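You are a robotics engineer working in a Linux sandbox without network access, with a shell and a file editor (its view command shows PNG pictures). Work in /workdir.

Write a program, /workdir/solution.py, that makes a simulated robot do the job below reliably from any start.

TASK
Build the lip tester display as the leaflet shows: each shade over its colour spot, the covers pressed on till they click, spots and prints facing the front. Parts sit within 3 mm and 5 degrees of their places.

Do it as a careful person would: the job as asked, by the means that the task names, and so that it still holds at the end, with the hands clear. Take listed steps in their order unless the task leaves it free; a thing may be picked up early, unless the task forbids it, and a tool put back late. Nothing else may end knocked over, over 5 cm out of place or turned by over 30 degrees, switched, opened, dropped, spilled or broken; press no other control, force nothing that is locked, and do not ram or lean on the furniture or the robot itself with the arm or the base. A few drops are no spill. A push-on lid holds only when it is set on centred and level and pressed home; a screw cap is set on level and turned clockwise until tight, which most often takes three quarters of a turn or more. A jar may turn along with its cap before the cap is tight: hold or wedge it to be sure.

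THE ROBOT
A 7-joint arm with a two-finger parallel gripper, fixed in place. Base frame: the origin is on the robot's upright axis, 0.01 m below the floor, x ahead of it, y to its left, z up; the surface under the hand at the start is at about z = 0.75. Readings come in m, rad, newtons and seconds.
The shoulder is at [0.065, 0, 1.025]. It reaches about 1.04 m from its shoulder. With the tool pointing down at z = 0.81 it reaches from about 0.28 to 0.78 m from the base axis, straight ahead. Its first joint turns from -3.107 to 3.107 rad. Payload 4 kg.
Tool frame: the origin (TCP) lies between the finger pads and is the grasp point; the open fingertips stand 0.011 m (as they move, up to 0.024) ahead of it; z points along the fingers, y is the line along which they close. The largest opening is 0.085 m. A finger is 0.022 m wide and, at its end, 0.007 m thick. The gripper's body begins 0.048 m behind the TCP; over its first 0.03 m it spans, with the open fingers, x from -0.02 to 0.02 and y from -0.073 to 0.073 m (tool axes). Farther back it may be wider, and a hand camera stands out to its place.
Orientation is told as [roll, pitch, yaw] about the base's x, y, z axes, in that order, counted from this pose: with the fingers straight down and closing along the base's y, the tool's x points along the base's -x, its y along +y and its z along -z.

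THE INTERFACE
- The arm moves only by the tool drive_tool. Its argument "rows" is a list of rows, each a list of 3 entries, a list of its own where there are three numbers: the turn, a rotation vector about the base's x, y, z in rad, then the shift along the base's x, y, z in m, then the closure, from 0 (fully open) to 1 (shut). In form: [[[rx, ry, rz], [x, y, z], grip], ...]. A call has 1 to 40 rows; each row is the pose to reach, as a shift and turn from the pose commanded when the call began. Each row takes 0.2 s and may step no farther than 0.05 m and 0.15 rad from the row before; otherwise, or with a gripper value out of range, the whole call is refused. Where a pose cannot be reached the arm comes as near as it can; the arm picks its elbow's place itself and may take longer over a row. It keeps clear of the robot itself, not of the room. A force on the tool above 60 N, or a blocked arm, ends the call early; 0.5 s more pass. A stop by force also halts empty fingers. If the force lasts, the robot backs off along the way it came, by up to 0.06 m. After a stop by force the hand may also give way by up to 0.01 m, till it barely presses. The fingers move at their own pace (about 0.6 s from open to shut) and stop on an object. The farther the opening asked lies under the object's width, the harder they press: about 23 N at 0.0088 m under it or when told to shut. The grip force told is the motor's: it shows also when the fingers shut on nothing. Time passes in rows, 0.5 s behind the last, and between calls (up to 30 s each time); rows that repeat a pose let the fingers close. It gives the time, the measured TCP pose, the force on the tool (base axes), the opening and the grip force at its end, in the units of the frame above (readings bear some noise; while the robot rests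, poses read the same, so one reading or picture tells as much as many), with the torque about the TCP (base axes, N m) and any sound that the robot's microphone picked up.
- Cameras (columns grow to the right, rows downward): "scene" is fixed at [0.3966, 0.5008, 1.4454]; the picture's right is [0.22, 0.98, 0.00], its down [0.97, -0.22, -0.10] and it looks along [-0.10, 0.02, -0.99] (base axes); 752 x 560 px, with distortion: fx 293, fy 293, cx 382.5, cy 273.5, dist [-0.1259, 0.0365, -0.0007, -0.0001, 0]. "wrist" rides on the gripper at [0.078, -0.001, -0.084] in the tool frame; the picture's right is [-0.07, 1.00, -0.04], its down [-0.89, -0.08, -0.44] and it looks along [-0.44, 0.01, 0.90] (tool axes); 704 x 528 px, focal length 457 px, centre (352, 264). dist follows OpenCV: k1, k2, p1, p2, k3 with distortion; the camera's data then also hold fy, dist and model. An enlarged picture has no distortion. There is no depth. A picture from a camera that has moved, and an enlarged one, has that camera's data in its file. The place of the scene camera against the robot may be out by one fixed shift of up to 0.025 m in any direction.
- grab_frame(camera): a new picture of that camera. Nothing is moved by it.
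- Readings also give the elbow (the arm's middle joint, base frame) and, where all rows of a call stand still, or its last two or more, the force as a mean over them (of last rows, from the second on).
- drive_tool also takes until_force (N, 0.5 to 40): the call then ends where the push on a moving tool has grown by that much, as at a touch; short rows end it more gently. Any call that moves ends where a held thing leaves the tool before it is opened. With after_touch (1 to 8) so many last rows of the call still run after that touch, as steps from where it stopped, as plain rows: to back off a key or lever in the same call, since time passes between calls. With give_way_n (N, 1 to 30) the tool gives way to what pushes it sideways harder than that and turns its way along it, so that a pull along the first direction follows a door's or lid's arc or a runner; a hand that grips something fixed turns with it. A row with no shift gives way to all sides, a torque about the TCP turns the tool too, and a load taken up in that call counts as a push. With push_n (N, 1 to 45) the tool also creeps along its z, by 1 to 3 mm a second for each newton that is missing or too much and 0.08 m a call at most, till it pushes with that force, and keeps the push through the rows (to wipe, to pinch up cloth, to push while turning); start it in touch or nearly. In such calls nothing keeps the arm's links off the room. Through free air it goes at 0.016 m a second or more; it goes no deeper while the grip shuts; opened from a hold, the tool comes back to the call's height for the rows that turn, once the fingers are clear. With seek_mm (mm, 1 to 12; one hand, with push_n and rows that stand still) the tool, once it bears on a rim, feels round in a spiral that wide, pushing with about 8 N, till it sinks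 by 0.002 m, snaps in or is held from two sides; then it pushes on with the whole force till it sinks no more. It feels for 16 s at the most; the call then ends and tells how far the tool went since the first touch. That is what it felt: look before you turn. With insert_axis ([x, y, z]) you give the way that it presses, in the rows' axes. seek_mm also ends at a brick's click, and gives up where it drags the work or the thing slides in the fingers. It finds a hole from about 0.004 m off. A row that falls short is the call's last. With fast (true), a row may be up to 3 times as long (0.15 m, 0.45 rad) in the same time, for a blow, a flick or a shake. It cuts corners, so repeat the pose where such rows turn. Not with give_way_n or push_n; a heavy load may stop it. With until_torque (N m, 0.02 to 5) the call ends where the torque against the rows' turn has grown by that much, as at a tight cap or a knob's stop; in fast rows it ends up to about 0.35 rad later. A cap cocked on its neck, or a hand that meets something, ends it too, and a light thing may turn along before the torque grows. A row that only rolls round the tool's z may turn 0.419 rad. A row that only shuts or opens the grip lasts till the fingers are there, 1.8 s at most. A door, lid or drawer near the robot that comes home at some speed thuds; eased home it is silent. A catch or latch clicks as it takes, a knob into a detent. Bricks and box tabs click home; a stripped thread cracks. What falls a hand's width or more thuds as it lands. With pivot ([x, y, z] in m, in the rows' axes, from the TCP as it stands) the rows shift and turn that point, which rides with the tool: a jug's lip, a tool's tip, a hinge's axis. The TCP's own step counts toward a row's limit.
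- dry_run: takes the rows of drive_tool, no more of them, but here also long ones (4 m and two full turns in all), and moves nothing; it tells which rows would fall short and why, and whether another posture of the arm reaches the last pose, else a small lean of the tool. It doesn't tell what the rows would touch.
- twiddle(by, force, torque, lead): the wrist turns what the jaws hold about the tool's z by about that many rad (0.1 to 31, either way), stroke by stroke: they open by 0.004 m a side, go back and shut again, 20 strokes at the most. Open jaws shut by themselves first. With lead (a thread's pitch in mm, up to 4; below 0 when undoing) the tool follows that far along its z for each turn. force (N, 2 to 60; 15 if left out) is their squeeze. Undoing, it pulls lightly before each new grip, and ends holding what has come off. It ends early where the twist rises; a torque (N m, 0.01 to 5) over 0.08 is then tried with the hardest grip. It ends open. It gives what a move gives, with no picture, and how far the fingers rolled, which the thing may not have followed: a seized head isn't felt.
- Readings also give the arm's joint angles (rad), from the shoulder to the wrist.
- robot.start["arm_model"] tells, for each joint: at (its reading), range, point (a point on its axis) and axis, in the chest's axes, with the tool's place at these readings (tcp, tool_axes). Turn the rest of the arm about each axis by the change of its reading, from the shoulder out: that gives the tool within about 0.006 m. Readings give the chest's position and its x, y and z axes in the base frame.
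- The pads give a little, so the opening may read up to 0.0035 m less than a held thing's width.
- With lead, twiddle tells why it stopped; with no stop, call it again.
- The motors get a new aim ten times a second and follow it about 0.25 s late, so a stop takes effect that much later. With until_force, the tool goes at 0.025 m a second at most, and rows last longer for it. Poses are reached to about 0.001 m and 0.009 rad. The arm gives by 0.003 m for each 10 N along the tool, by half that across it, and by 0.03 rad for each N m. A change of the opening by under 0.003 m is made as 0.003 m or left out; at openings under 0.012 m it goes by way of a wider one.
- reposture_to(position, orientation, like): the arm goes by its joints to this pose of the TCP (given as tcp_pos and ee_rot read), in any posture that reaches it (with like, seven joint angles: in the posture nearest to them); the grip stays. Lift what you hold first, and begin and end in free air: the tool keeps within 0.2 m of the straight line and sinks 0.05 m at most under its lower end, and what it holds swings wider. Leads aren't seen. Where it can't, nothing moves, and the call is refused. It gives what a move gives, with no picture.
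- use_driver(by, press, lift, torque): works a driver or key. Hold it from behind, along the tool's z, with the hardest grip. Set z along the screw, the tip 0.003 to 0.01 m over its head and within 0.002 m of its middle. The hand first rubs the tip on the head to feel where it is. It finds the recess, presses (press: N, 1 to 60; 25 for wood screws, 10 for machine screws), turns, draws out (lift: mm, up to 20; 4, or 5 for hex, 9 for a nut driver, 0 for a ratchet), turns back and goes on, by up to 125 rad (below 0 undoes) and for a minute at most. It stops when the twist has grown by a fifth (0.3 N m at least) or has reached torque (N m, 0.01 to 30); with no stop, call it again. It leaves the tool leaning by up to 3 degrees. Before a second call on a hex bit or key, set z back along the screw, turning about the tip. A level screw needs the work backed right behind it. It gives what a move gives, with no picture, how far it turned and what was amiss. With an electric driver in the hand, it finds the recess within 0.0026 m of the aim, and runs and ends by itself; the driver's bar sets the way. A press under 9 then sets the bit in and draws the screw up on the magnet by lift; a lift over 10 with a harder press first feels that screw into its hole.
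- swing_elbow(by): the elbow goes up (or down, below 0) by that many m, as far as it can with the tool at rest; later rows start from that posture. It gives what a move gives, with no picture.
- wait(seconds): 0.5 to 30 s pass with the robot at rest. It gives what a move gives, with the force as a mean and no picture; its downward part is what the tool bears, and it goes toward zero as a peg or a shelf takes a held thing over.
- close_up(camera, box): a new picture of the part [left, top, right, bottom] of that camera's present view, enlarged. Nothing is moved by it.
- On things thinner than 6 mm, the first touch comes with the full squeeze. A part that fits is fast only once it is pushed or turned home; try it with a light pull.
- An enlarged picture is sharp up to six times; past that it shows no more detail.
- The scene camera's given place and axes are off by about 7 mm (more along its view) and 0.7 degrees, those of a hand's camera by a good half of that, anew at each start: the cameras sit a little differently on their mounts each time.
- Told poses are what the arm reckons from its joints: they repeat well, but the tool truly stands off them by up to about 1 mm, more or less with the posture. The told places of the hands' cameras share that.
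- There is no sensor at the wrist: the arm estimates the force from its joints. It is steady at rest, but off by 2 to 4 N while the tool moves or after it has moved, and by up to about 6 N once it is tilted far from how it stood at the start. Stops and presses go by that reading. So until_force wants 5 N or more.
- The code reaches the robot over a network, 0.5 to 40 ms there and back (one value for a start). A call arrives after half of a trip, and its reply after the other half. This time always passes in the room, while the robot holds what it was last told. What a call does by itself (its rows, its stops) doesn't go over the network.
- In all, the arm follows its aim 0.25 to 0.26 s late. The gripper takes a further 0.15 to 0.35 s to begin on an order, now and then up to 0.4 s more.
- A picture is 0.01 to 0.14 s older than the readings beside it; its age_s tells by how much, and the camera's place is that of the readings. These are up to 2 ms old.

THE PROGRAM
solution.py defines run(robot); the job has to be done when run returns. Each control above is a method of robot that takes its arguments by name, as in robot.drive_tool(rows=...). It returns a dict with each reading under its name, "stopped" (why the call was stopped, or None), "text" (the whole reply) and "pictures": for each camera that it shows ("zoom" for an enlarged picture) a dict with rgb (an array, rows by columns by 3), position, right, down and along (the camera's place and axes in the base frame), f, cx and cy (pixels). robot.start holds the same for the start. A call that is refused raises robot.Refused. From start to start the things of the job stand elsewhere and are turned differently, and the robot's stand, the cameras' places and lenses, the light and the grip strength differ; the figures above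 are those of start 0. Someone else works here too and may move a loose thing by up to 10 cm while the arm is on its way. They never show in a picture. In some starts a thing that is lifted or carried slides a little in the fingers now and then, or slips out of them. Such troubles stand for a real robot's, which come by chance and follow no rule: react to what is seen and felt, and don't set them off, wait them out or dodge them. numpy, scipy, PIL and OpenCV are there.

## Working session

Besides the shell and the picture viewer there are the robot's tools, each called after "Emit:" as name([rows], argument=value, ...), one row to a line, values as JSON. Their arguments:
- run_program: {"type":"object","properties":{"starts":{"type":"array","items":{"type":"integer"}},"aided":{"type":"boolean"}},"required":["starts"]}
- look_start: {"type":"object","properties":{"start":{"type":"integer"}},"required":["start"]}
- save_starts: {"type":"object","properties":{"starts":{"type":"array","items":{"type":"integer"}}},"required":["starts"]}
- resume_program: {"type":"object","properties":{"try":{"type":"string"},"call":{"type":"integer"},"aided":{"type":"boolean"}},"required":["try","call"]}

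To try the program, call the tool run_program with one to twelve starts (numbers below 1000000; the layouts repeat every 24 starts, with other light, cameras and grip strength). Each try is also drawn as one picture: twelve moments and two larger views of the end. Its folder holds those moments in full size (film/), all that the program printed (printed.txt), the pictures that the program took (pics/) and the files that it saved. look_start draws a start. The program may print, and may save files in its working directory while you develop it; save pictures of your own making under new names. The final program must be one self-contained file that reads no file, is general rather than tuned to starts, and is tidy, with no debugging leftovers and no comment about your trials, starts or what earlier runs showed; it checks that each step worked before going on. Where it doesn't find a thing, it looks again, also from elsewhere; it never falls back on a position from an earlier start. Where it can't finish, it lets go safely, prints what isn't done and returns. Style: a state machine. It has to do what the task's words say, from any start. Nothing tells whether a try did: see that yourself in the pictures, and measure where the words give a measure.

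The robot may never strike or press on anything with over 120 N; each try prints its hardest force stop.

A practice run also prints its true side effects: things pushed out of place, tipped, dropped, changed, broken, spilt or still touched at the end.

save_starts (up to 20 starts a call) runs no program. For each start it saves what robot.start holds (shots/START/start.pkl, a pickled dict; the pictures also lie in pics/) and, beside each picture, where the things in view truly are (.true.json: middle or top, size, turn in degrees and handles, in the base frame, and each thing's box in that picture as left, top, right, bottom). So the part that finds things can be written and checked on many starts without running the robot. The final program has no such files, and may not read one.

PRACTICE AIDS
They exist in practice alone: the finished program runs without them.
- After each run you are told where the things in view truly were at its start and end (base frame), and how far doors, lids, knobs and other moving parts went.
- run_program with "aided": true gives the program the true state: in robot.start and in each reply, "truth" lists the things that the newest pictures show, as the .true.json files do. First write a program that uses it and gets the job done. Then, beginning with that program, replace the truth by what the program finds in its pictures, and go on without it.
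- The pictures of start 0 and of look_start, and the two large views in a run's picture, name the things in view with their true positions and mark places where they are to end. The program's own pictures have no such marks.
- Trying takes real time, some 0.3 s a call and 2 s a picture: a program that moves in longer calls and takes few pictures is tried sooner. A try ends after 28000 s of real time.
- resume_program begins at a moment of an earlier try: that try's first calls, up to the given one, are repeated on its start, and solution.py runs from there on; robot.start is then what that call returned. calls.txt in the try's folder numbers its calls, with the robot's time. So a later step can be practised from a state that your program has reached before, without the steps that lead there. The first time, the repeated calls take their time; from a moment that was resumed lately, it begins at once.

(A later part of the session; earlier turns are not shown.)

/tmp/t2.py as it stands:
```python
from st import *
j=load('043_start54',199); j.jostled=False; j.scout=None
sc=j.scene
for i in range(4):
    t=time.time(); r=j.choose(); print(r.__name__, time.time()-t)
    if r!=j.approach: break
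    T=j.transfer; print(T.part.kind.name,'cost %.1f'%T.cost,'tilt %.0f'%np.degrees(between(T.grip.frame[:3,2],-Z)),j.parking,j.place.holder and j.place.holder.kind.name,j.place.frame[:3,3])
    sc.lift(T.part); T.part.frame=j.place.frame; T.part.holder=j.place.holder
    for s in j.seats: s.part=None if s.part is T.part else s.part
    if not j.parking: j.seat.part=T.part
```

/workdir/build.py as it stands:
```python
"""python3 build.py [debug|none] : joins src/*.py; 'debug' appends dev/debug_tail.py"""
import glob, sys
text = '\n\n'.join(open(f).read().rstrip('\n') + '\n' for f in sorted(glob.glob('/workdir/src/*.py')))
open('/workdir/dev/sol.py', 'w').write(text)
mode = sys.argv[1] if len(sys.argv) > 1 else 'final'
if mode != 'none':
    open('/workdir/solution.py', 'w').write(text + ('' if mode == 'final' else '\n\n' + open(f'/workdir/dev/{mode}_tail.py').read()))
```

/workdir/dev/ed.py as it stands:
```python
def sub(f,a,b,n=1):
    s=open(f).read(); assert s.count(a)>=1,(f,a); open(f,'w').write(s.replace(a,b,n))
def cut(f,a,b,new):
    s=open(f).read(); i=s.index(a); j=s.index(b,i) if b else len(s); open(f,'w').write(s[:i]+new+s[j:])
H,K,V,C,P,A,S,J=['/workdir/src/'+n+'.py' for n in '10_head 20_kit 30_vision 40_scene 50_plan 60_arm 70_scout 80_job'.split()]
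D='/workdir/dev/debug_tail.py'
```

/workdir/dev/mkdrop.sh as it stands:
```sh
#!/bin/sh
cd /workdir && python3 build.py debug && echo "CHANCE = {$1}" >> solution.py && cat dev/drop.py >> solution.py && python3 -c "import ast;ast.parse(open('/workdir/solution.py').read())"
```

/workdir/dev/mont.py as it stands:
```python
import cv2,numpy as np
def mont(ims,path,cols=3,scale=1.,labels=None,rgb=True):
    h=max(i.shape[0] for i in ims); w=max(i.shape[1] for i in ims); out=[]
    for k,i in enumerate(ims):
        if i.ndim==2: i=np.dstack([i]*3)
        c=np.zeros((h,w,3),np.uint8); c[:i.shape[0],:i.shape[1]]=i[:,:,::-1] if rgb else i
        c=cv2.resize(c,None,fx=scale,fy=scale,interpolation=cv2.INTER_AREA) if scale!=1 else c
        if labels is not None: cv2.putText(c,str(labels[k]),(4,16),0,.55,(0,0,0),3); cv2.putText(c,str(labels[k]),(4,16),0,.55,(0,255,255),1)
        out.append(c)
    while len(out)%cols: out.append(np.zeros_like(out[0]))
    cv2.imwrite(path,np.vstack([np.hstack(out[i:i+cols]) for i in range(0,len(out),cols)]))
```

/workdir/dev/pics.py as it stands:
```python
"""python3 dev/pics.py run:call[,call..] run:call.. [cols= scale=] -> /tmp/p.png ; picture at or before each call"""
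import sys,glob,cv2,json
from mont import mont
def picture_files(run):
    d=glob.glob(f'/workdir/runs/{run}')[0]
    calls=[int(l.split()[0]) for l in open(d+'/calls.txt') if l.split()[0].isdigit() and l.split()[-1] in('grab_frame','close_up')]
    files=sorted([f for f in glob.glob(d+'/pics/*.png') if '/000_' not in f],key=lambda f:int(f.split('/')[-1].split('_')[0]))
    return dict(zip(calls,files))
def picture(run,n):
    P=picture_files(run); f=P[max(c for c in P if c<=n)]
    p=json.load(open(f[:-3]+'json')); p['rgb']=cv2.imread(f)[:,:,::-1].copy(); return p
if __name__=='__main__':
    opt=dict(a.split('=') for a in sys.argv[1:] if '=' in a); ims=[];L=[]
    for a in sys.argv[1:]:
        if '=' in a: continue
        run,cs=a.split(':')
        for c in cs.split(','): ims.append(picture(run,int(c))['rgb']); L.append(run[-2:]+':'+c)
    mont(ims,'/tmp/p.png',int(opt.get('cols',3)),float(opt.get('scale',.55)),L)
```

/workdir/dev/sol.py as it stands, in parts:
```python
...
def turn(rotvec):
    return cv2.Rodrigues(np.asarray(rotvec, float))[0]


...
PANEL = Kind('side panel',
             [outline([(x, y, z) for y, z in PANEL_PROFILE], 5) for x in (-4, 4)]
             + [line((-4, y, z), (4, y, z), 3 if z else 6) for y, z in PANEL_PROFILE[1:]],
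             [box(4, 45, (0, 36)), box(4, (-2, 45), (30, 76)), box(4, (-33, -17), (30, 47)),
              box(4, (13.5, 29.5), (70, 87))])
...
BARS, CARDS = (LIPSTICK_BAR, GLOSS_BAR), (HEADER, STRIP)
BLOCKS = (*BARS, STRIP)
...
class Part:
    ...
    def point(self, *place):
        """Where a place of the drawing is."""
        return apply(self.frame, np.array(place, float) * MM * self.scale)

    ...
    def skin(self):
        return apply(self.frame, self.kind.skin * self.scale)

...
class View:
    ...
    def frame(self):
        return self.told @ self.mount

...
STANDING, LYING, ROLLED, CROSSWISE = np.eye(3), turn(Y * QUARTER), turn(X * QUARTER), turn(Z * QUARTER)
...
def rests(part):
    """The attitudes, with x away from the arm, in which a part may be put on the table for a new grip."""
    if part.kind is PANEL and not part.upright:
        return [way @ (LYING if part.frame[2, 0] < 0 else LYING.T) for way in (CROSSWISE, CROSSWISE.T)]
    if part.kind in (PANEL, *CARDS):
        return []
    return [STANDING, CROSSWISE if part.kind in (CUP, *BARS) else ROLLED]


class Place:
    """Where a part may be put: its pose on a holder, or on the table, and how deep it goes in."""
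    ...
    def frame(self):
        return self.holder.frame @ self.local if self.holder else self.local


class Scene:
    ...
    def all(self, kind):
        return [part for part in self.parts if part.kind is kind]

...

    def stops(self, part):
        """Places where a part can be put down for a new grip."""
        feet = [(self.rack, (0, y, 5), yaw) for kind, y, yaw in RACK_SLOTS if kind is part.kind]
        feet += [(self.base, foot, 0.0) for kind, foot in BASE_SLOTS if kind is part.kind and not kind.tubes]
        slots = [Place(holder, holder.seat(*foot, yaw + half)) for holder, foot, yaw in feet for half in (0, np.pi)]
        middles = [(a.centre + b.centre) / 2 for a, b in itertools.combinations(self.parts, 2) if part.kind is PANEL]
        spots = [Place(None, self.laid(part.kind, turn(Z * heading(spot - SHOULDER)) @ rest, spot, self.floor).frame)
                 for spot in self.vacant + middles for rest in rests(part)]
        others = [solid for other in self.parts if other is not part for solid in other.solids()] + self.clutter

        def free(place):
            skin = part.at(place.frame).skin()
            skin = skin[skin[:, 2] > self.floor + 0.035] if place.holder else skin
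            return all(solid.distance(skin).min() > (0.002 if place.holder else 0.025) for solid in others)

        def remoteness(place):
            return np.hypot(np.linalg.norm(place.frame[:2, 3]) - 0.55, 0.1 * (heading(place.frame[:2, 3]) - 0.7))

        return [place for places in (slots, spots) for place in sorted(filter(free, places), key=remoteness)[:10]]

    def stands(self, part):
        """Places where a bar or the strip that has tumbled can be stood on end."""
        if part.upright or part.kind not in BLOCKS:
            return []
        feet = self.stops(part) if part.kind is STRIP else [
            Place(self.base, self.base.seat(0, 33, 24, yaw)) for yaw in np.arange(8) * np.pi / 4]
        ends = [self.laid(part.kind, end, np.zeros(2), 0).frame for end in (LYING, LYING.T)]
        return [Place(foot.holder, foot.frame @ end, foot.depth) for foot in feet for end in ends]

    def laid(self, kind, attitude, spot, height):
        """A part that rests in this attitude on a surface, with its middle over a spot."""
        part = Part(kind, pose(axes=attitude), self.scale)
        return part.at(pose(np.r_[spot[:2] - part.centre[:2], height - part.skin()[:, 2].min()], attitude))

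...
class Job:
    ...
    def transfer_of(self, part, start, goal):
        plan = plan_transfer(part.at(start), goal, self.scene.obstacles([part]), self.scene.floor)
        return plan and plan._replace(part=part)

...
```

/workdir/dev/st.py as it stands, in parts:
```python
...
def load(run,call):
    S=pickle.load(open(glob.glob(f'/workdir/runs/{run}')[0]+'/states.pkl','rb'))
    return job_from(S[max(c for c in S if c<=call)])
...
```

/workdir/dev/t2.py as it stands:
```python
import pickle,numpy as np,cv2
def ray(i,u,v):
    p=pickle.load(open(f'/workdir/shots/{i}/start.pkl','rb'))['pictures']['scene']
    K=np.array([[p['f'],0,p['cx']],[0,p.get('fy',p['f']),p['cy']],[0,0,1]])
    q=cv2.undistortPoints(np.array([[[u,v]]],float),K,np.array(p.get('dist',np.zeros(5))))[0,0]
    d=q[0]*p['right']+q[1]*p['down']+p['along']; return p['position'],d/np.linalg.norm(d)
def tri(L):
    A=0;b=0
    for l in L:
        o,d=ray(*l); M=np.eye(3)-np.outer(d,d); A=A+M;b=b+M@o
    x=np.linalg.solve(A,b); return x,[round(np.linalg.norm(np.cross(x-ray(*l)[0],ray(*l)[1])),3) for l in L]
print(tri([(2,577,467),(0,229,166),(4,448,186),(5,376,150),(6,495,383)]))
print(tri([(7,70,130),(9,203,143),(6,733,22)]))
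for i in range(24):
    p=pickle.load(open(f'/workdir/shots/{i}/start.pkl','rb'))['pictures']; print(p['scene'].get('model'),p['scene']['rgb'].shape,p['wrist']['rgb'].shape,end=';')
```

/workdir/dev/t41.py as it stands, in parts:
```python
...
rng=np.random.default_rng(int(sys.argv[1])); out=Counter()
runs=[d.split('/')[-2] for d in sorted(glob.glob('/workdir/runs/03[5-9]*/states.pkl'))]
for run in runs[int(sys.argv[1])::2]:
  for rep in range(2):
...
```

```bash
cd /workdir/dev && export OMP_NUM_THREADS=1 && cat > /tmp/e.py <<'E'
from ed import *
sub(C,"""        middles = [(a.centre + b.centre) / 2 for a, b in itertools.combinations(self.parts, 2) if part.kind is PANEL]
""","")
sub(C,"for spot in self.vacant + middles for rest","for spot in (self.ground(part) if part.kind is PANEL else self.vacant) for rest")
sub(C,"""    def stops(self, part):
""",'''    def ground(self, but):
        """Points of the table all over the area that the things on it span."""
        hull = cv2.convexHull(np.float32(np.vstack([part.skin()[:, :2] for part in self.parts if part is not but])))
        grid = itertools.product(np.arange(-0.2, 0.8, 0.04), repeat=2)
        return [np.r_[spot, self.floor] for spot in grid if cv2.pointPolygonTest(hull, spot, True) > 0.01]

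    def stops(self, part):
''')
E
PYTHONPATH=$PYTHONPATH:. python3 /tmp/e.py && python3 ../build.py none && PYTHONPATH=$PYTHONPATH:. python3 /tmp/t2.py; sed -i "s#03\[5-9\]\*#0[23][1279]_*#; s#^for run in runs\[#runs=[r for r in runs if not any(s.part for s in first(r).seats)]\nfor run in runs[#" t41.py;  (timeout 550 python3 t41.py 0 > /tmp/a.txt 2>&1 & timeout 550 python3 t41.py 1 > /tmp/b.txt 2>&1; wait); cut -c5- /tmp/a.txt /tmp/b.txt | grep -v "'OK'\]" | tail -32
```

```text
drag 0.5697340965270996
start2 base [0.401 0.5  ] ['seat24', 'drag', 'seat0', 'drag', 'drag', 'search'] 4s
start2  [0.468 0.569] ['drag', 'search'] 2s
start19  [0.702 0.829] ['base32', 'seat10', 'search'] 1s
start7  [0.477 0.658] ['drag', 'search'] 1s
start9  [0.225 0.277] ['seat24', 'search'] 4s
start60  [0.463 0.658] ['drag', 'drag', 'search'] 2s
start73 base [0.427 0.472] ['seat32', 'drag', 'drag', 'drag', 'search'] 3s
start73 base [0.462 0.476] ['search'] 1s
start109 base [0.498 0.427] ['seat24', 'drag', 'drag', 'search'] 3s
start109 base [0.47  0.385] ['drag', 'drag', 'drag', 'search'] 3s
start112  [0.122 0.53 ] ['seat16', 'drag', 'drag', 'search'] 2s
start115  [0.631 0.772] ['base32', 'seat10', 'search'] 1s
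start115  [0.51  0.936] ['search'] 0s
ter({'OK': 29, 'search': 13})
start1 base [0.471 0.455] ['search'] 2s
start6  [0.745 0.527] ['search'] 1s
start21 base [0.228 0.502] ['drag', 'drag', 'drag', 'drag', 'search'] 20s
start61  [0.611 0.668] ['seat24', 'search'] 1s
start65  [0.315 0.74 ] ['seat24', 'drag', 'search'] 3s
start58 base [0.397 0.455] ['search'] 2s
start72  [0.465 0.82 ] ['seat24', 'search'] 1s
start74  [0.444 0.755] ['search'] 1s
start76 base [0.29  0.481] ['search'] 3s
start83 base [0.405 0.466] ['search'] 1s
start110  [0.223 0.747] ['search'] 2s
start113  [0.262 0.734] ['seat24', 'search'] 1s
start113  [0.168 0.861] ['search'] 1s
ter({'OK': 27, 'search': 13})
```

```bash
cd /workdir/dev && export OMP_NUM_THREADS=1 && cat > /tmp/t.py <<'E'
from st import *
j=load('043_start54',199); j.jostled=False; j.scout=None
sc=j.scene
p=[p for p in sc.all(PANEL) if not p.upright][0]
st=sc.stops(p)
print(len(sc.ground(p)))
for s in st: print(s.holder and s.holder.kind.name, s.frame[:3,3], bool(j.transfer_of(p,p.frame,s.frame)), [int(bool(j.transfer_of(p,s.frame,x.frame))) for x in st[:6]])
E
PYTHONPATH=$PYTHONPATH:. python3 /tmp/t.py; python3 pics.py 043_start54:3,043_start54:5,043_start54:7,043_start54:9 cols=2 scale=0.6
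```

```text
147
display base [0.592 0.328 0.757] False [1, 1, 0, 1, 0, 1]
display base [0.592 0.328 0.757] False [1, 1, 1, 0, 1, 0]
panel rack [0.581 0.58  0.755] False [0, 1, 1, 0, 1, 0]
panel rack [0.581 0.58  0.755] False [1, 0, 0, 1, 0, 1]
panel rack [0.612 0.603 0.755] False [0, 1, 1, 0, 1, 0]
panel rack [0.612 0.603 0.755] False [1, 0, 0, 1, 0, 1]
None [0.701 0.359 0.753] False [0, 0, 0, 0, 0, 0]
None [0.655 0.476 0.753] False [0, 0, 0, 0, 0, 0]
None [0.705 0.404 0.753] False [0, 0, 0, 0, 0, 0]Traceback (most recent call last):
  File "/workdir/dev/pics.py", line 16, in <module>
    run,cs=a.split(':')
    ^^^^^^
ValueError: too many values to unpack (expected 2)
```

View /tmp/p.png

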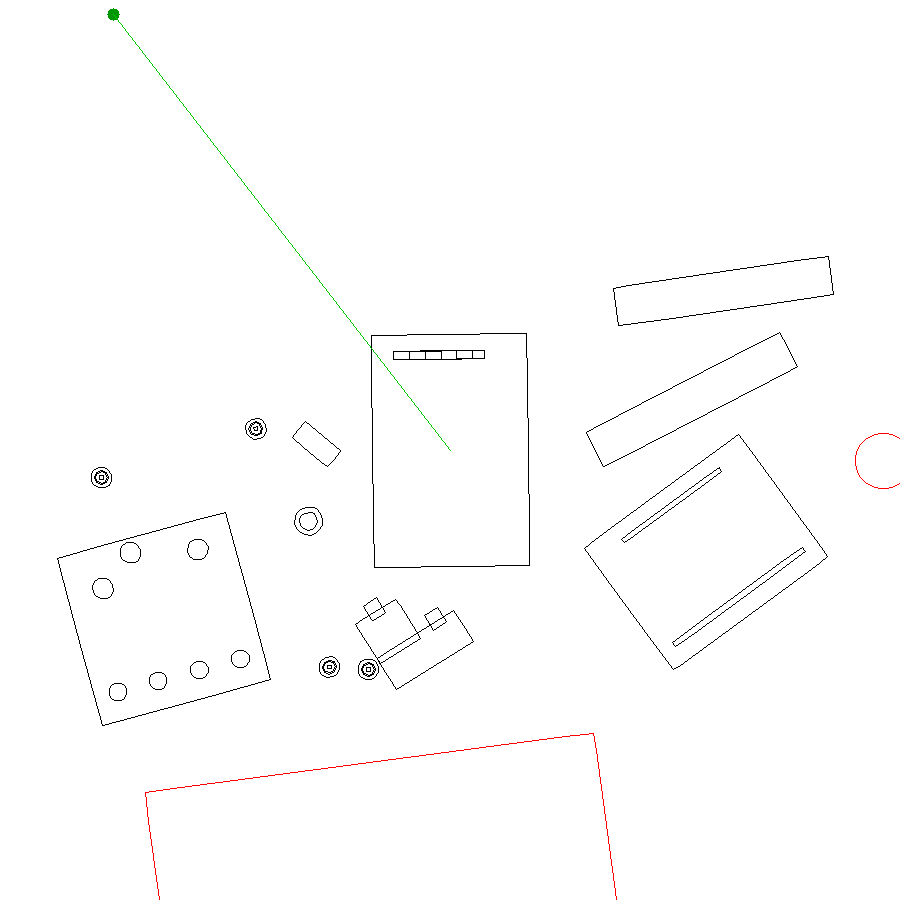

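```bash
cd /workdir/dev && export OMP_NUM_THREADS=1 && cat > /tmp/e.py <<'E'
from ed import *
cut(C,"    def ground(self, but):","    def stops(self, part):","")
sub(C,"for spot in (self.ground(part) if part.kind is PANEL else self.vacant) for rest","for spot in self.vacant for rest")
cut(C,"    if part.kind is PANEL and not part.upright:\n        return [way @","    if part.kind in (PANEL, *CARDS):","")
cut(C,"    def stands(self, part):","        feet = self.stops(part) if",'''    def stands(self, part):
        """Places where a part that has tumbled can be turned: a panel flat on the base, a bar or the strip on end."""
        if part.upright or part.kind not in (PANEL, *BLOCKS):
            return []
        if part.kind is PANEL:
            face, spots = LYING if part.frame[2, 0] < 0 else LYING.T, [self.base.point(x, 0, 24) for x in (-22, 22)]
            return [Place(self.base, self.laid(PANEL, turn(Z * yaw) @ face, spot, spot[2]).frame)
                    for spot in spots for yaw in np.arange(12) * np.pi / 6]
''')
E
PYTHONPATH=$PYTHONPATH:. python3 /tmp/e.py && python3 ../build.py none && PYTHONPATH=$PYTHONPATH:. python3 /tmp/t2.py; (timeout 550 python3 t41.py 0 > /tmp/a.txt 2>&1 & timeout 550 python3 t41.py 1 > /tmp/b.txt 2>&1; wait); cut -c5- /tmp/a.txt /tmp/b.txt | grep -v "'OK'\]" | tail -32
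```

```text
approach 3.7329397201538086
side panel cost 0.6 tilt 75 True display base [0.474 0.38  0.778]
approach 4.084217548370361
side panel cost 2.3 tilt 48 True display base [0.592 0.328 0.757]
approach 0.04719424247741699
side panel cost 0.3 tilt 0 False display base [0.592 0.328 0.757]
approach 0.07183003425598145
lipstick bar cost 0.4 tilt 0 False display base [0.496 0.352 0.794]
start19  [0.702 0.829] ['base32', 'seat10', 'search'] 2s
start7  [0.477 0.658] ['drag', 'search'] 2s
start9  [0.225 0.277] ['seat24', 'search'] 7s
start60  [0.463 0.658] ['drag', 'drag', 'search'] 4s
start115  [0.631 0.772] ['base32', 'seat10', 'search'] 3s
start115  [0.51  0.936] ['search'] 1s
ter({'OK': 36, 'search': 6})
start6  [0.745 0.527] ['search'] 1s
start61  [0.611 0.668] ['seat24', 'search'] 1s
start72  [0.465 0.82 ] ['seat24', 'search'] 1s
start74  [0.444 0.755] ['search'] 4s
start110  [0.223 0.747] ['search'] 5s
start113  [0.262 0.734] ['seat24', 'search'] 4s
start113  [0.168 0.861] ['search'] 1s
ter({'OK': 33, 'search': 7})
```

```bash
cd /workdir && grep -n "def stands" -A 12 src/40_scene.py && sh dev/mkdrop.sh "PANEL:1, LIPSTICK:.2, GLOSS:.2, COVER:.2, CUP:.3" && tail -5 solution.py && wc -l solution.py
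```

```text
341:    def stands(self, part):
342-        """Places where a part that has tumbled can be turned: a panel flat on the base, a bar or the strip on end."""
343-        if part.upright or part.kind not in (PANEL, *BLOCKS):
344-            return []
345-        if part.kind is PANEL:
346-            face, spots = LYING if part.frame[2, 0] < 0 else LYING.T, [self.base.point(x, 0, 24) for x in (-22, 22)]
347-            return [Place(self.base, self.laid(PANEL, turn(Z * yaw) @ face, spot, spot[2]).frame)
348-                    for spot in spots for yaw in np.arange(12) * np.pi / 6]
349-        feet = self.stops(part) if part.kind is STRIP else [
350-            Place(self.base, self.base.seat(0, 33, 24, yaw)) for yaw in np.arange(8) * np.pi / 4]
351-        ends = [self.laid(part.kind, end, np.zeros(2), 0).frame for end in (LYING, LYING.T)]
352-        return [Place(foot.holder, foot.frame @ end, foot.depth) for foot in feet for end in ends]
353-
        bad = [x for x in s.seats if x.kind is s.seat.kind and not x.part]
        s.steps = [[x for x in st if x not in bad and x.below not in bad] for st in s.steps]
        return s.choose
    return _finish(s)
Job.finish = finish
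2505 solution.py
```

Emit:
run_program(starts=[140,141,142,143,144,146,147], aided=true)

```text
start 140: the program ran to its end; ended at 760 s after 405 calls; force stops 0; side effects: none; picture: runs/044_start140/film.png
truly, at the start (base frame, m): display base middle [0.539, 0.187, 0.748], turned -147.0 degrees; stepped side panel middle [0.587, 0.443, 0.784], turned 155.0 degrees; stepped side panel middle [0.552, 0.459, 0.784], turned -25.0 degrees; lipstick bar middle [0.314, 0.421, 0.745], turned 105.0 degrees; gloss bar middle [0.399, 0.465, 0.745], turned -85.0 degrees; header card middle [0.62, 0.428, 0.838], turned 65.0 degrees; price strip middle [0.52, 0.474, 0.759], turned -115.0 degrees; matt lipstick middle [0.437, 0.038, 0.769], turned -59.0 degrees; matt lipstick middle [0.74, 0.181, 0.769], turned -167.0 degrees; matt lipstick middle [0.403, 0.139, 0.769], turned -123.0 degrees; matt lipstick middle [0.365, 0.195, 0.769], turned 75.0 degrees; sealed lip gloss middle [0.679, -0.021, 0.781], turned 2.0 degrees; sealed lip gloss middle [0.673, 0.019, 0.781], turned -65.0 degrees; sealed lip gloss middle [0.691, -0.102, 0.781], turned -155.0 degrees; sealed lip gloss middle [0.685, -0.062, 0.781], turned 180.0 degrees; wand cup middle [0.452, -0.161, 0.767], turned 109.0 degrees
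truly, at the end (base frame, m): display base middle [0.539, 0.187, 0.748], turned -147.0 degrees; stepped side panel middle [0.589, 0.442, 0.784], turned 155.0 degrees; stepped side panel middle [0.57, 0.445, 0.796], turned -28.0 degrees; lipstick bar middle [0.314, 0.421, 0.745], turned 105.0 degrees; gloss bar middle [0.399, 0.465, 0.745], turned -85.0 degrees; header card middle [0.62, 0.428, 0.838], turned 65.0 degrees; price strip middle [0.52, 0.474, 0.759], turned -115.0 degrees; matt lipstick middle [0.437, 0.038, 0.769], turned -59.0 degrees; matt lipstick middle [0.74, 0.181, 0.769], turned -167.0 degrees; matt lipstick middle [0.403, 0.139, 0.769], turned -123.0 degrees; matt lipstick middle [0.365, 0.195, 0.769], turned 75.0 degrees; sealed lip gloss middle [0.679, -0.021, 0.781], turned 2.0 degrees; sealed lip gloss middle [0.673, 0.019, 0.781], turned -65.0 degrees; sealed lip gloss middle [0.691, -0.102, 0.781], turned -155.0 degrees; sealed lip gloss middle [0.685, -0.062, 0.781], turned 180.0 degrees; wand cup middle [0.452, -0.161, 0.767], turned 109.0 degrees
carry: the side panel slipped out of the fingers
Not done: 2 x side panel, 1 x lipstick bar, 1 x gloss bar, 4 x lipstick, 4 x lip gloss, 4 x cover, 1 x wand cup, 1 x price strip, 1 x header card

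start 141: the program ran to its end; ended at 1209 s after 685 calls; force stops 0; side effects: none; picture: runs/044_start141/film.png
truly, at the start (base frame, m): display base middle [0.315, 0.522, 0.754], turned 55.0 degrees; stepped side panel middle [0.138, 0.695, 0.791], turned -101.0 degrees; stepped side panel middle [0.13, 0.656, 0.791], turned 79.0 degrees; lipstick bar middle [-0.072, 0.493, 0.751], turned 165.0 degrees; gloss bar middle [0.061, 0.513, 0.751], turned -27.0 degrees; header card middle [0.145, 0.732, 0.848], turned 169.0 degrees; price strip middle [0.122, 0.62, 0.766], turned -11.0 degrees; matt lipstick middle [0.447, 0.117, 0.775], turned 29.0 degrees; matt lipstick middle [0.389, 0.199, 0.775], turned -91.0 degrees; matt lipstick middle [0.641, 0.363, 0.775], turned 140.0 degrees; matt lipstick middle [0.275, 0.369, 0.775], turned 67.0 degrees; sealed lip gloss middle [0.507, 0.488, 0.788], turned -95.0 degrees; sealed lip gloss middle [0.588, 0.463, 0.788], turned 111.0 degrees; sealed lip gloss middle [0.467, 0.501, 0.788], turned 124.0 degrees; sealed lip gloss middle [0.548, 0.475, 0.788], turned -34.0 degrees; wand cup middle [0.306, 0.271, 0.773], turned 30.0 degrees
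truly, at the end (base frame, m): display base middle [0.315, 0.522, 0.754], turned 55.0 degrees; stepped side panel middle [0.362, 0.607, 0.794], turned 55.0 degrees; stepped side panel middle [0.253, 0.449, 0.794], turned 55.0 degrees; lipstick bar middle [0.328, 0.514, 0.795], turned 55.0 degrees; gloss bar middle [0.29, 0.541, 0.836], turned 56.0 degrees; header card middle [0.26, 0.561, 0.851], turned 55.0 degrees; price strip middle [0.342, 0.454, 0.769], turned 55.0 degrees; matt lipstick middle [0.294, 0.463, 0.825], turned 130.0 degrees; matt lipstick middle [0.317, 0.498, 0.825], turned -53.0 degrees; matt lipstick middle [0.34, 0.531, 0.825], turned -136.0 degrees; matt lipstick middle [0.363, 0.564, 0.825], turned -123.0 degrees; sealed lip gloss middle [0.256, 0.491, 0.873], turned -73.0 degrees; sealed lip gloss middle [0.279, 0.524, 0.873], turned 136.0 degrees; sealed lip gloss middle [0.301, 0.557, 0.873], turned 162.0 degrees; sealed lip gloss middle [0.323, 0.591, 0.873], turned -172.0 degrees; wand cup middle [0.397, 0.542, 0.781], turned -52.0 degrees
carry: the side panel slipped out of the fingers
carry: the lipstick slipped out of the fingers
carry: the lip gloss slipped out of the fingers
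carry: the cover slipped out of the fingers
The display is built.

start 142: the program ran to its end; ended at 1641 s after 882 calls; force stops 0; side effects: none; picture: runs/044_start142/film.png
truly, at the start (base frame, m): display base middle [0.486, 0.337, 0.744], turned -50.0 degrees; stepped side panel middle [0.42, 0.596, 0.78], turned -148.0 degrees; stepped side panel middle [0.389, 0.576, 0.78], turned -148.0 degrees; lipstick bar middle [0.332, 0.333, 0.741], turned 120.0 degrees; gloss bar middle [0.206, 0.374, 0.741], turned -56.0 degrees; header card middle [0.451, 0.615, 0.833], turned 122.0 degrees; price strip middle [0.358, 0.558, 0.756], turned -58.0 degrees; matt lipstick middle [0.619, 0.232, 0.765], turned 95.0 degrees; matt lipstick middle [0.636, 0.402, 0.765], turned -110.0 degrees; matt lipstick middle [0.641, 0.343, 0.765], turned 79.0 degrees; matt lipstick middle [0.564, 0.201, 0.765], turned -156.0 degrees; sealed lip gloss middle [0.686, 0.111, 0.777], turned -172.0 degrees; sealed lip gloss middle [0.666, 0.145, 0.777], turned -150.0 degrees; sealed lip gloss middle [0.707, 0.076, 0.777], turned -73.0 degrees; sealed lip gloss middle [0.645, 0.179, 0.777], turned -157.0 degrees; wand cup middle [0.284, 0.263, 0.763], turned -94.0 degrees
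truly, at the end (base frame, m): display base middle [0.486, 0.337, 0.744], turned -50.0 degrees; stepped side panel middle [0.435, 0.413, 0.783], turned -50.0 degrees; stepped side panel middle [0.553, 0.274, 0.783], turned -50.0 degrees; lipstick bar middle [0.476, 0.328, 0.784], turned -50.0 degrees; gloss bar middle [0.511, 0.357, 0.822], turned -50.0 degrees; header card middle [0.535, 0.379, 0.836], turned -50.0 degrees; price strip middle [0.417, 0.329, 0.759], turned -50.0 degrees; matt lipstick middle [0.44, 0.373, 0.812], turned 144.0 degrees; matt lipstick middle [0.464, 0.343, 0.812], turned 75.0 degrees; matt lipstick middle [0.489, 0.313, 0.812], turned -113.0 degrees; matt lipstick middle [0.513, 0.284, 0.812], turned -166.0 degrees; sealed lip gloss middle [0.474, 0.401, 0.857], turned -44.0 degrees; sealed lip gloss middle [0.498, 0.371, 0.857], turned 95.0 degrees; sealed lip gloss middle [0.523, 0.341, 0.857], turned -82.0 degrees; sealed lip gloss middle [0.548, 0.313, 0.857], turned -106.0 degrees; wand cup middle [0.485, 0.258, 0.771], turned -85.0 degrees
carry: the side panel slipped out of the fingers
carry: the lipstick slipped out of the fingers
choose: the shades are hard to tell
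carry: the lipstick slipped out of the fingers
carry: the lip gloss slipped out of the fingers
choose: the shades are hard to tell
carry: the lip gloss slipped out of the fingers
carry: the lip gloss slipped out of the fingers
carry: the cover slipped out of the fingers
carry: the cover slipped out of the fingers
carry: the wand cup slipped out of the fingers
The display is built.

start 143: the program ran to its end; ended at 509 s after 263 calls; force stops 0; side effects: none; picture: runs/044_start143/film.png
truly, at the start (base frame, m): display base middle [0.495, 0.431, 0.762], turned 80.0 degrees; stepped side panel middle [0.282, 0.59, 0.802], turned -149.0 degrees; stepped side panel middle [0.246, 0.569, 0.802], turned -149.0 degrees; lipstick bar middle [0.362, 0.746, 0.759], turned 112.0 degrees; gloss bar middle [0.151, 0.459, 0.759], turned -46.0 degrees; header card middle [0.315, 0.61, 0.861], turned 121.0 degrees; price strip middle [0.212, 0.549, 0.775], turned -59.0 degrees; matt lipstick middle [0.832, 0.311, 0.785], turned -158.0 degrees; matt lipstick middle [0.318, 0.341, 0.785], turned 151.0 degrees; matt lipstick middle [0.405, 0.23, 0.785], turned 135.0 degrees; matt lipstick middle [0.699, 0.341, 0.785], turned 9.0 degrees; sealed lip gloss middle [0.682, 0.247, 0.799], turned 101.0 degrees; sealed lip gloss middle [0.608, 0.298, 0.799], turned 64.0 degrees; sealed lip gloss middle [0.645, 0.273, 0.799], turned 89.0 degrees; sealed lip gloss middle [0.719, 0.222, 0.799], turned 153.0 degrees; wand cup middle [0.433, 0.18, 0.783], turned -119.0 degrees
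truly, at the end (base frame, m): display base middle [0.495, 0.431, 0.762], turned 80.0 degrees; stepped side panel middle [0.282, 0.59, 0.802], turned -149.0 degrees; stepped side panel middle [0.246, 0.569, 0.802], turned -149.0 degrees; lipstick bar middle [0.362, 0.746, 0.759], turned 112.0 degrees; gloss bar middle [0.151, 0.459, 0.759], turned -46.0 degrees; header card middle [0.315, 0.61, 0.861], turned 121.0 degrees; price strip middle [0.212, 0.549, 0.775], turned -59.0 degrees; matt lipstick middle [0.832, 0.311, 0.785], turned -158.0 degrees; matt lipstick middle [0.318, 0.341, 0.785], turned 151.0 degrees; matt lipstick middle [0.405, 0.23, 0.785], turned 135.0 degrees; matt lipstick middle [0.699, 0.341, 0.785], turned 9.0 degrees; sealed lip gloss middle [0.682, 0.247, 0.799], turned 101.0 degrees; sealed lip gloss middle [0.608, 0.298, 0.799], turned 64.0 degrees; sealed lip gloss middle [0.645, 0.273, 0.799], turned 89.0 degrees; sealed lip gloss middle [0.719, 0.222, 0.799], turned 153.0 degrees; wand cup middle [0.433, 0.18, 0.783], turned -119.0 degrees
survey: the arm does not get there
survey: the arm does not get there
survey: the arm does not get there
Not done: the whole display

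start 144: the program ran to its end; ended at 1515 s after 842 calls; force stops 0; side effects: none; picture: runs/044_start144/film.png
truly, at the start (base frame, m): display base middle [0.51, 0.435, 0.762], turned 121.0 degrees; stepped side panel middle [0.403, 0.659, 0.801], turned -145.0 degrees; stepped side panel middle [0.37, 0.635, 0.801], turned -145.0 degrees; lipstick bar middle [0.259, 0.578, 0.759], turned 128.0 degrees; gloss bar middle [0.134, 0.546, 0.759], turned 124.0 degrees; header card middle [0.435, 0.681, 0.86], turned 125.0 degrees; price strip middle [0.338, 0.613, 0.775], turned -55.0 degrees; matt lipstick middle [0.822, 0.253, 0.785], turned 54.0 degrees; matt lipstick middle [0.704, 0.302, 0.785], turned -123.0 degrees; matt lipstick middle [0.61, 0.481, 0.785], turned -76.0 degrees; matt lipstick middle [0.656, 0.404, 0.785], turned -149.0 degrees; sealed lip gloss middle [0.608, 0.249, 0.798], turned -54.0 degrees; sealed lip gloss middle [0.639, 0.218, 0.798], turned -14.0 degrees; sealed lip gloss middle [0.671, 0.187, 0.798], turned -74.0 degrees; sealed lip gloss middle [0.577, 0.28, 0.798], turned -83.0 degrees; wand cup middle [0.414, 0.336, 0.783], turned 60.0 degrees
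truly, at the end (base frame, m): display base middle [0.51, 0.436, 0.762], turned 121.0 degrees; stepped side panel middle [0.552, 0.345, 0.804], turned 121.0 degrees; stepped side panel middle [0.451, 0.517, 0.804], turned 121.0 degrees; lipstick bar middle [0.524, 0.444, 0.805], turned 121.0 degrees; gloss bar middle [0.482, 0.419, 0.847], turned 120.0 degrees; header card middle [0.449, 0.4, 0.863], turned 120.0 degrees; price strip middle [0.587, 0.432, 0.778], turned 121.0 degrees; matt lipstick middle [0.556, 0.39, 0.836], turned 68.0 degrees; matt lipstick middle [0.762, 0.344, 0.761], turned -143.0 degrees; matt lipstick middle [0.514, 0.462, 0.836], turned 8.0 degrees; matt lipstick middle [0.492, 0.499, 0.836], turned -146.0 degrees; sealed lip gloss middle [0.514, 0.365, 0.886], turned 1.0 degrees; sealed lip gloss middle [0.492, 0.4, 0.886], turned -26.0 degrees; sealed lip gloss middle [0.472, 0.437, 0.886], turned -11.0 degrees; sealed lip gloss middle [0.45, 0.473, 0.886], turned -55.0 degrees; wand cup middle [0.527, 0.521, 0.791], turned 3.0 degrees
carry: the side panel slipped out of the fingers
carry: the lipstick slipped out of the fingers
carry: the lipstick slipped out of the fingers
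choose: no grip brings a lipstick to its place
choose: no grip brings a lipstick to its place
choose: no grip brings a lipstick to its place
choose: no grip brings a lipstick to its place
carry: the lip gloss slipped out of the fingers
carry: the lip gloss slipped out of the fingers
The display is built.

start 146: the program ran to its end; ended at 712 s after 379 calls; force stops 0; side effects: none; picture: runs/044_start146/film.png
truly, at the start (base frame, m): display base middle [0.438, 0.402, 0.745], turned 130.0 degrees; stepped side panel middle [0.37, 0.704, 0.784], turned -143.0 degrees; stepped side panel middle [0.337, 0.679, 0.784], turned -143.0 degrees; lipstick bar middle [0.18, 0.574, 0.742], turned -55.0 degrees; gloss bar middle [0.26, 0.602, 0.742], turned -58.0 degrees; header card middle [0.401, 0.727, 0.843], turned 127.0 degrees; price strip middle [0.306, 0.656, 0.758], turned -53.0 degrees; matt lipstick middle [0.331, 0.325, 0.768], turned -28.0 degrees; matt lipstick middle [0.549, 0.086, 0.768], turned -179.0 degrees; matt lipstick middle [0.713, 0.18, 0.768], turned 35.0 degrees; matt lipstick middle [0.552, 0.532, 0.768], turned -44.0 degrees; sealed lip gloss middle [0.644, 0.309, 0.781], turned -78.0 degrees; sealed lip gloss middle [0.708, 0.248, 0.781], turned -167.0 degrees; sealed lip gloss middle [0.612, 0.339, 0.781], turned -42.0 degrees; sealed lip gloss middle [0.676, 0.278, 0.781], turned 93.0 degrees; wand cup middle [0.561, 0.488, 0.766], turned -77.0 degrees
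truly, at the end (base frame, m): display base middle [0.438, 0.402, 0.745], turned 130.0 degrees; stepped side panel middle [0.37, 0.704, 0.784], turned -143.0 degrees; stepped side panel middle [0.351, 0.688, 0.8], turned -143.0 degrees; lipstick bar middle [0.18, 0.574, 0.742], turned -55.0 degrees; gloss bar middle [0.26, 0.602, 0.742], turned -58.0 degrees; header card middle [0.401, 0.727, 0.843], turned 127.0 degrees; price strip middle [0.306, 0.656, 0.758], turned -53.0 degrees; matt lipstick middle [0.331, 0.325, 0.768], turned -28.0 degrees; matt lipstick middle [0.549, 0.086, 0.768], turned -179.0 degrees; matt lipstick middle [0.713, 0.18, 0.768], turned 35.0 degrees; matt lipstick middle [0.552, 0.532, 0.768], turned -44.0 degrees; sealed lip gloss middle [0.644, 0.309, 0.781], turned -78.0 degrees; sealed lip gloss middle [0.708, 0.248, 0.781], turned -167.0 degrees; sealed lip gloss middle [0.612, 0.339, 0.781], turned -42.0 degrees; sealed lip gloss middle [0.676, 0.278, 0.781], turned 93.0 degrees; wand cup middle [0.561, 0.488, 0.766], turned -77.0 degrees
carry: the side panel slipped out of the fingers
Not done: 2 x side panel, 1 x lipstick bar, 1 x gloss bar, 4 x lipstick, 4 x lip gloss, 4 x cover, 1 x wand cup, 1 x price strip, 1 x header card

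start 147: the program ran to its end; ended at 960 s after 553 calls; force stops 0; side effects: none; picture: runs/044_start147/film.png
truly, at the start (base frame, m): display base middle [0.609, 0.066, 0.744], turned 108.0 degrees; stepped side panel middle [0.625, 0.304, 0.779], turned -179.0 degrees; stepped side panel middle [0.588, 0.303, 0.779], turned -179.0 degrees; lipstick bar middle [0.471, 0.357, 0.741], turned 87.0 degrees; gloss bar middle [0.329, 0.363, 0.741], turned -97.0 degrees; header card middle [0.66, 0.305, 0.833], turned 91.0 degrees; price strip middle [0.552, 0.302, 0.755], turned -89.0 degrees; matt lipstick middle [0.353, -0.12, 0.765], turned -126.0 degrees; matt lipstick middle [0.392, 0.106, 0.765], turned -20.0 degrees; matt lipstick middle [0.383, -0.186, 0.765], turned 44.0 degrees; matt lipstick middle [0.442, 0.132, 0.765], turned -178.0 degrees; sealed lip gloss middle [0.554, -0.25, 0.776], turned -146.0 degrees; sealed lip gloss middle [0.577, -0.173, 0.776], turned -94.0 degrees; sealed lip gloss middle [0.565, -0.211, 0.776], turned 155.0 degrees; sealed lip gloss middle [0.588, -0.134, 0.776], turned -168.0 degrees; wand cup middle [0.667, -0.199, 0.763], turned -91.0 degrees
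truly, at the end (base frame, m): display base middle [0.609, 0.066, 0.744], turned 108.0 degrees; stepped side panel middle [0.629, -0.023, 0.782], turned 108.0 degrees; stepped side panel middle [0.572, 0.149, 0.782], turned 108.0 degrees; lipstick bar middle [0.623, 0.07, 0.783], turned 108.0 degrees; gloss bar middle [0.581, 0.056, 0.821], turned 108.0 degrees; header card middle [0.549, 0.046, 0.836], turned 108.0 degrees; price strip middle [0.677, 0.049, 0.758], turned 108.0 degrees; matt lipstick middle [0.641, 0.015, 0.811], turned -107.0 degrees; matt lipstick middle [0.629, 0.052, 0.811], turned 12.0 degrees; matt lipstick middle [0.617, 0.088, 0.811], turned 124.0 degrees; matt lipstick middle [0.606, 0.124, 0.811], turned 110.0 degrees; sealed lip gloss middle [0.6, 0.001, 0.856], turned -83.0 degrees; sealed lip gloss middle [0.588, 0.038, 0.856], turned -62.0 degrees; sealed lip gloss middle [0.576, 0.073, 0.856], turned 155.0 degrees; sealed lip gloss middle [0.563, 0.111, 0.856], turned 173.0 degrees; wand cup middle [0.641, 0.138, 0.77], turned -53.0 degrees
carry: the side panel slipped out of the fingers
approach: the cover is not where it was
The display is built.
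```

```bash
cd /workdir && cut -c1-200 runs/044_start143/log.txt | grep -v "refit\|study" | head -50
```

```text
  44   66 base 0.88 scale 1.061 err[-1.1 -0.8  0.7] yaw -0.3 tilt 0
  58  109 calib 0.89 scale 1.062 0 err[-0.  -0.8  0.7] yaw -0.3 tilt 0 [ 1.  -0.4  5.4] [-1.8  2.9  6.7] clutter BBoo
  74  136  white 0.29
  74  136  white -0.17
  83  156    !! drive_tool None None SHORT [-1.183, 1.051, -1.342, 2.534, 0.009, 0.461, 1.262]
  84  158    !! swing_elbow None None SHORT [-1.133, 0.899, -1.175, 2.532, -0.356, 0.51, 1.698]
  85  159    !! drive_tool None None SHORT [-1.133, 0.901, -1.175, 2.532, -0.354, 0.51, 1.698]
  86  160    !! swing_elbow None None SHORT [-1.084, 0.81, -1.058, 2.534, -0.531, 0.567, 1.92]
  88  171    !! drive_tool None None SHORT [-0.789, 0.454, -0.513, 2.529, -0.785, 0.925, 2.229]
  89  178 TROUBLE survey the arm does not get there -> survey tcp [ 510.1    0.7 1099.5] gap 85.3
 132  236 base 0.89 scale 1.061 err[-0.7 -0.5 -0.2] yaw -0.3 tilt 0
 146  278 calib 0.91 scale 1.061 0 err[ 0.1 -0.8 -0.3] yaw -0.3 tilt 0 [ 0.7 -0.8  6.8] [-2.5  3.9  6.4] clutter BBo
 162  305  white 0.32
 162  305  white -0.22
 171  326    !! drive_tool None None SHORT [-1.176, 1.04, -1.33, 2.531, -0.014, 0.463, 1.292]
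 172  327    !! swing_elbow None None SHORT [-1.124, 0.883, -1.159, 2.531, -0.38, 0.517, 1.731]
 173  328    !! drive_tool None None SHORT [-1.126, 0.883, -1.159, 2.531, -0.379, 0.515, 1.731]
 174  329    !! swing_elbow None None SHORT [-1.079, 0.801, -1.051, 2.532, -0.536, 0.571, 1.93]
 176  340    !! drive_tool None None SHORT [-0.721, 0.431, -0.421, 2.531, -0.799, 0.958, 2.258]
 177  347 TROUBLE survey the arm does not get there -> survey tcp [ 510.2    0.  1100.7] gap 85.3
 220  406 base 0.90 scale 1.060 err[-0.2 -0.5  0. ] yaw -0.3 tilt 0
 234  447 calib 0.91 scale 1.060 0 err[-0.  -0.9  0. ] yaw -0.4 tilt 0 [ 0.5 -0.7  6.5] [-2.3  4.4  7.2] clutter BBoo
 250  474  white -0.27
 250  474  white 0.28
 255  485    !! drive_tool None None SHORT [-0.99, 0.787, -1.129, 2.529, -0.269, 0.531, 1.497]
 256  487    !! swing_elbow None None SHORT [-0.956, 0.737, -1.056, 2.529, -0.374, 0.555, 1.628]
 257  488    !! drive_tool None None SHORT [-1.026, 0.843, -1.196, 2.532, -0.161, 0.504, 1.372]
 258  489    !! swing_elbow None None SHORT [-0.986, 0.764, -1.096, 2.531, -0.332, 0.539, 1.581]
 260  499    !! drive_tool None None SHORT [-0.742, 0.424, -0.45, 2.529, -0.799, 0.949, 2.231]
 261  506 TROUBLE survey the arm does not get there -> finish tcp [ 509.7   -0.5 1100.1] gap 85.3
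 262  508 NOTE VERDICT ['side panel[220.4 226.8  -1.9] y131 t0', 'side panel[ 18.8 226.8  -1.9] y131 t0', 'lipstick bar[287.1 201.6 -46.5] y32 t0', 'gloss bar[-32.2 310.2 -88.9] y-126 t0', 'lipstick[-
 262  508 real 508 cpu 89 MB 341
```

```bash
cd /workdir && for s in 140 146; do echo == $s; cut -c1-190 runs/044_start$s/log.txt | sed -n '/NOTE DROP/,$p' | grep -i "panel\|NOTE" | head -24; done
```

```text
== 140
 163  277 NOTE DROP 1 gap 0.0
 163  277 NOTE forget side panel [536.9 442.6 942. ] 0.00
 163  277 TROUBLE carry the side panel slipped out of the fingers -> recover tcp [544.7 462.  972.9] gap 0.0
 169  285   look_over 3 [('ide panel', [570, 445, 796], -28.0, 34)]
 169  285   refit follow panel rack  3 0.85 d [0.3 0.  0.1] -
 169  285   refit follow panel rack  3 0.85 d [ 0.3 -3.   0.1] -
 169  285   refit follow panel rack  3 0.59 d [-0.   1.8  0. ] -
 169  285   refit follow panel rack  3 0.43 d [2.7 0.9 0.1] -
 169  285   refit review side panel  3 0.35 d [ 1.6 -0.9  0. ] err[-1.9 -0.   0.9] yaw 1.3 tilt 4
 173  291   refit inspect side panel  2 0.55 d [ 2.4 -1.9  0.1] err[-1.1 -1.   0.9] yaw 2.5 tilt 4
 179  322   refit inspect side panel lying 3 0.45 d [  0.8   1.2 -12.2] err[-15.  -46.2 -24.2] yaw 92.9 tilt 34
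 185  328   refit inspect side panel lying 3 0.64 d [  6.1  -3.8 -10.7] err[-20.7 -46.3 -28. ] yaw 93.0 tilt 4
 189  333   refit inspect side panel  2 0.29 d [ -5.6   2.4 -12. ] err[-221.1  -69.4  -18.7] yaw -142.4 tilt 34
 211  359   refit follow panel rack  11 0.83 d [ 0.1 -0.3  0.1] -
 211  359   refit follow panel rack  11 0.83 d [ 0.1 -0.2  0.2] -
 211  359   refit follow panel rack  11 0.45 d [0.1 0.6 0.1] -
 211  359   refit follow panel rack  11 0.50 d [ 0.  -2.7  0.2] -
 211  359   refit review side panel  11 0.34 d [ 1.6 -0.4  0. ] err[ 0.7 -1.7  1.1] yaw -0.2 tilt 4
 215  366   refit inspect side panel  2 0.51 d [0.1 0.5 0.1] err[-0.8 -0.8  1.1] yaw 2.3 tilt 4
 219  371   refit inspect side panel  2 0.12 d [-0.3 -0.9 -0. ] err[  30.8 -213.3    3.9] yaw 57.5 tilt 4
 223  376   refit inspect side panel  2 0.26 d [-0.6 -0.3 -0. ] err[-105.3 -316.3   -8.2] yaw -119.6 tilt 34
 229  412   refit inspect side panel lying 3 0.48 d [  2.2   3.6 -19.8] err[ 247.7 -403.1   29.1] yaw -146.2 tilt 4
 235  420   refit inspect side panel lying 3 0.97 d [-0.4 -0.2 -7. ] err[-48.6 -28.9 -37.3] yaw 148.8 tilt 34
 241  427   refit inspect side panel lying 3 0.20 d [-3.3 10.7 11.3] err[-412.   317.8    3.3] yaw -128.1 tilt 34
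== 146
 159  245 NOTE DROP 1 gap 0.0
 159  245 NOTE forget side panel [339.8 653.9 874. ] 0.00
 159  245 TROUBLE carry the side panel slipped out of the fingers -> recover tcp [349.7 634.8 912.2] gap 0.0
 165  252   look_over 3 [('ide panel', [351, 688, 800], -143.0, 22)]
 165  252   refit follow panel rack  3 0.81 d [-0.1 -0.2  0. ] -
 165  252   refit follow panel rack  3 0.83 d [ 2.9 -0.2  0.1] -
 165  252   refit follow panel rack  3 0.49 d [-2.4 -0.4  0.1] -
 165  252   refit follow panel rack  3 0.44 d [0.2 3.8 0.1] -
 165  252   refit review side panel  3 0.59 d [-0.   0.2  0.1] err[ 0.2  0.1 -0.1] yaw -0.2 tilt 0
 171  285   refit inspect side panel lying 3 0.31 d [-7.1 -4.8  2.7] err[  36.8 -252.3  -35.2] yaw -57.9 tilt 22
 177  292   refit inspect side panel lying 3 0.31 d [  1.    0.8 -10.5] err[ 24.2 -47.5 -30.7] yaw 100.0 tilt 0
 199  320   refit follow panel rack  11 0.82 d [ 0.2 -0.1 -0. ] -
 199  320   refit follow panel rack  11 0.82 d [0.1 0.1 0.2] -
 199  320   refit follow panel rack  11 0.52 d [-0.5 -1.8  0.1] -
 199  320   refit follow panel rack  11 0.53 d [2.5 0.9 0.1] -
 199  320   refit review side panel  11 0.62 d [-0.1  0.3  0. ] err[ 0.3  0.1 -0.1] yaw -0.0 tilt 0
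 203  327   refit inspect side panel  2 0.20 d [-0.2  0.1 -0. ] err[ 142.6 -369.   -13.7] yaw -87.6 tilt 22
 207  332   refit inspect side panel  2 0.16 d [0.6 0.6 0. ] err[  15.8 -215.4  -13.7] yaw -87.2 tilt 22
 213  368   refit inspect side panel lying 3 0.27 d [ 1.5 -0.3 -3.6] err[-112.7   -7.1   25.2] yaw -1.0 tilt 22
 219  380   refit inspect side panel lying 3 0.54 d [  1.8  -6.8 -13.6] err[ 556.6 -819.   -47.7] yaw 19.9 tilt 22
 225  390   refit inspect side panel lying 3 0.32 d [-1.6  3.2  9.4] err[-117.5   -2.8   26.8] yaw 0.9 tilt 22
 248  419   refit follow panel rack  11 0.81 d [-0.3  0.1 -0. ] -
 248  419   refit follow panel rack  11 0.88 d [2.8 0.2 0.2] -
 248  419   refit follow panel rack  11 0.50 d [-0.4 -1.3  0.1] -
```

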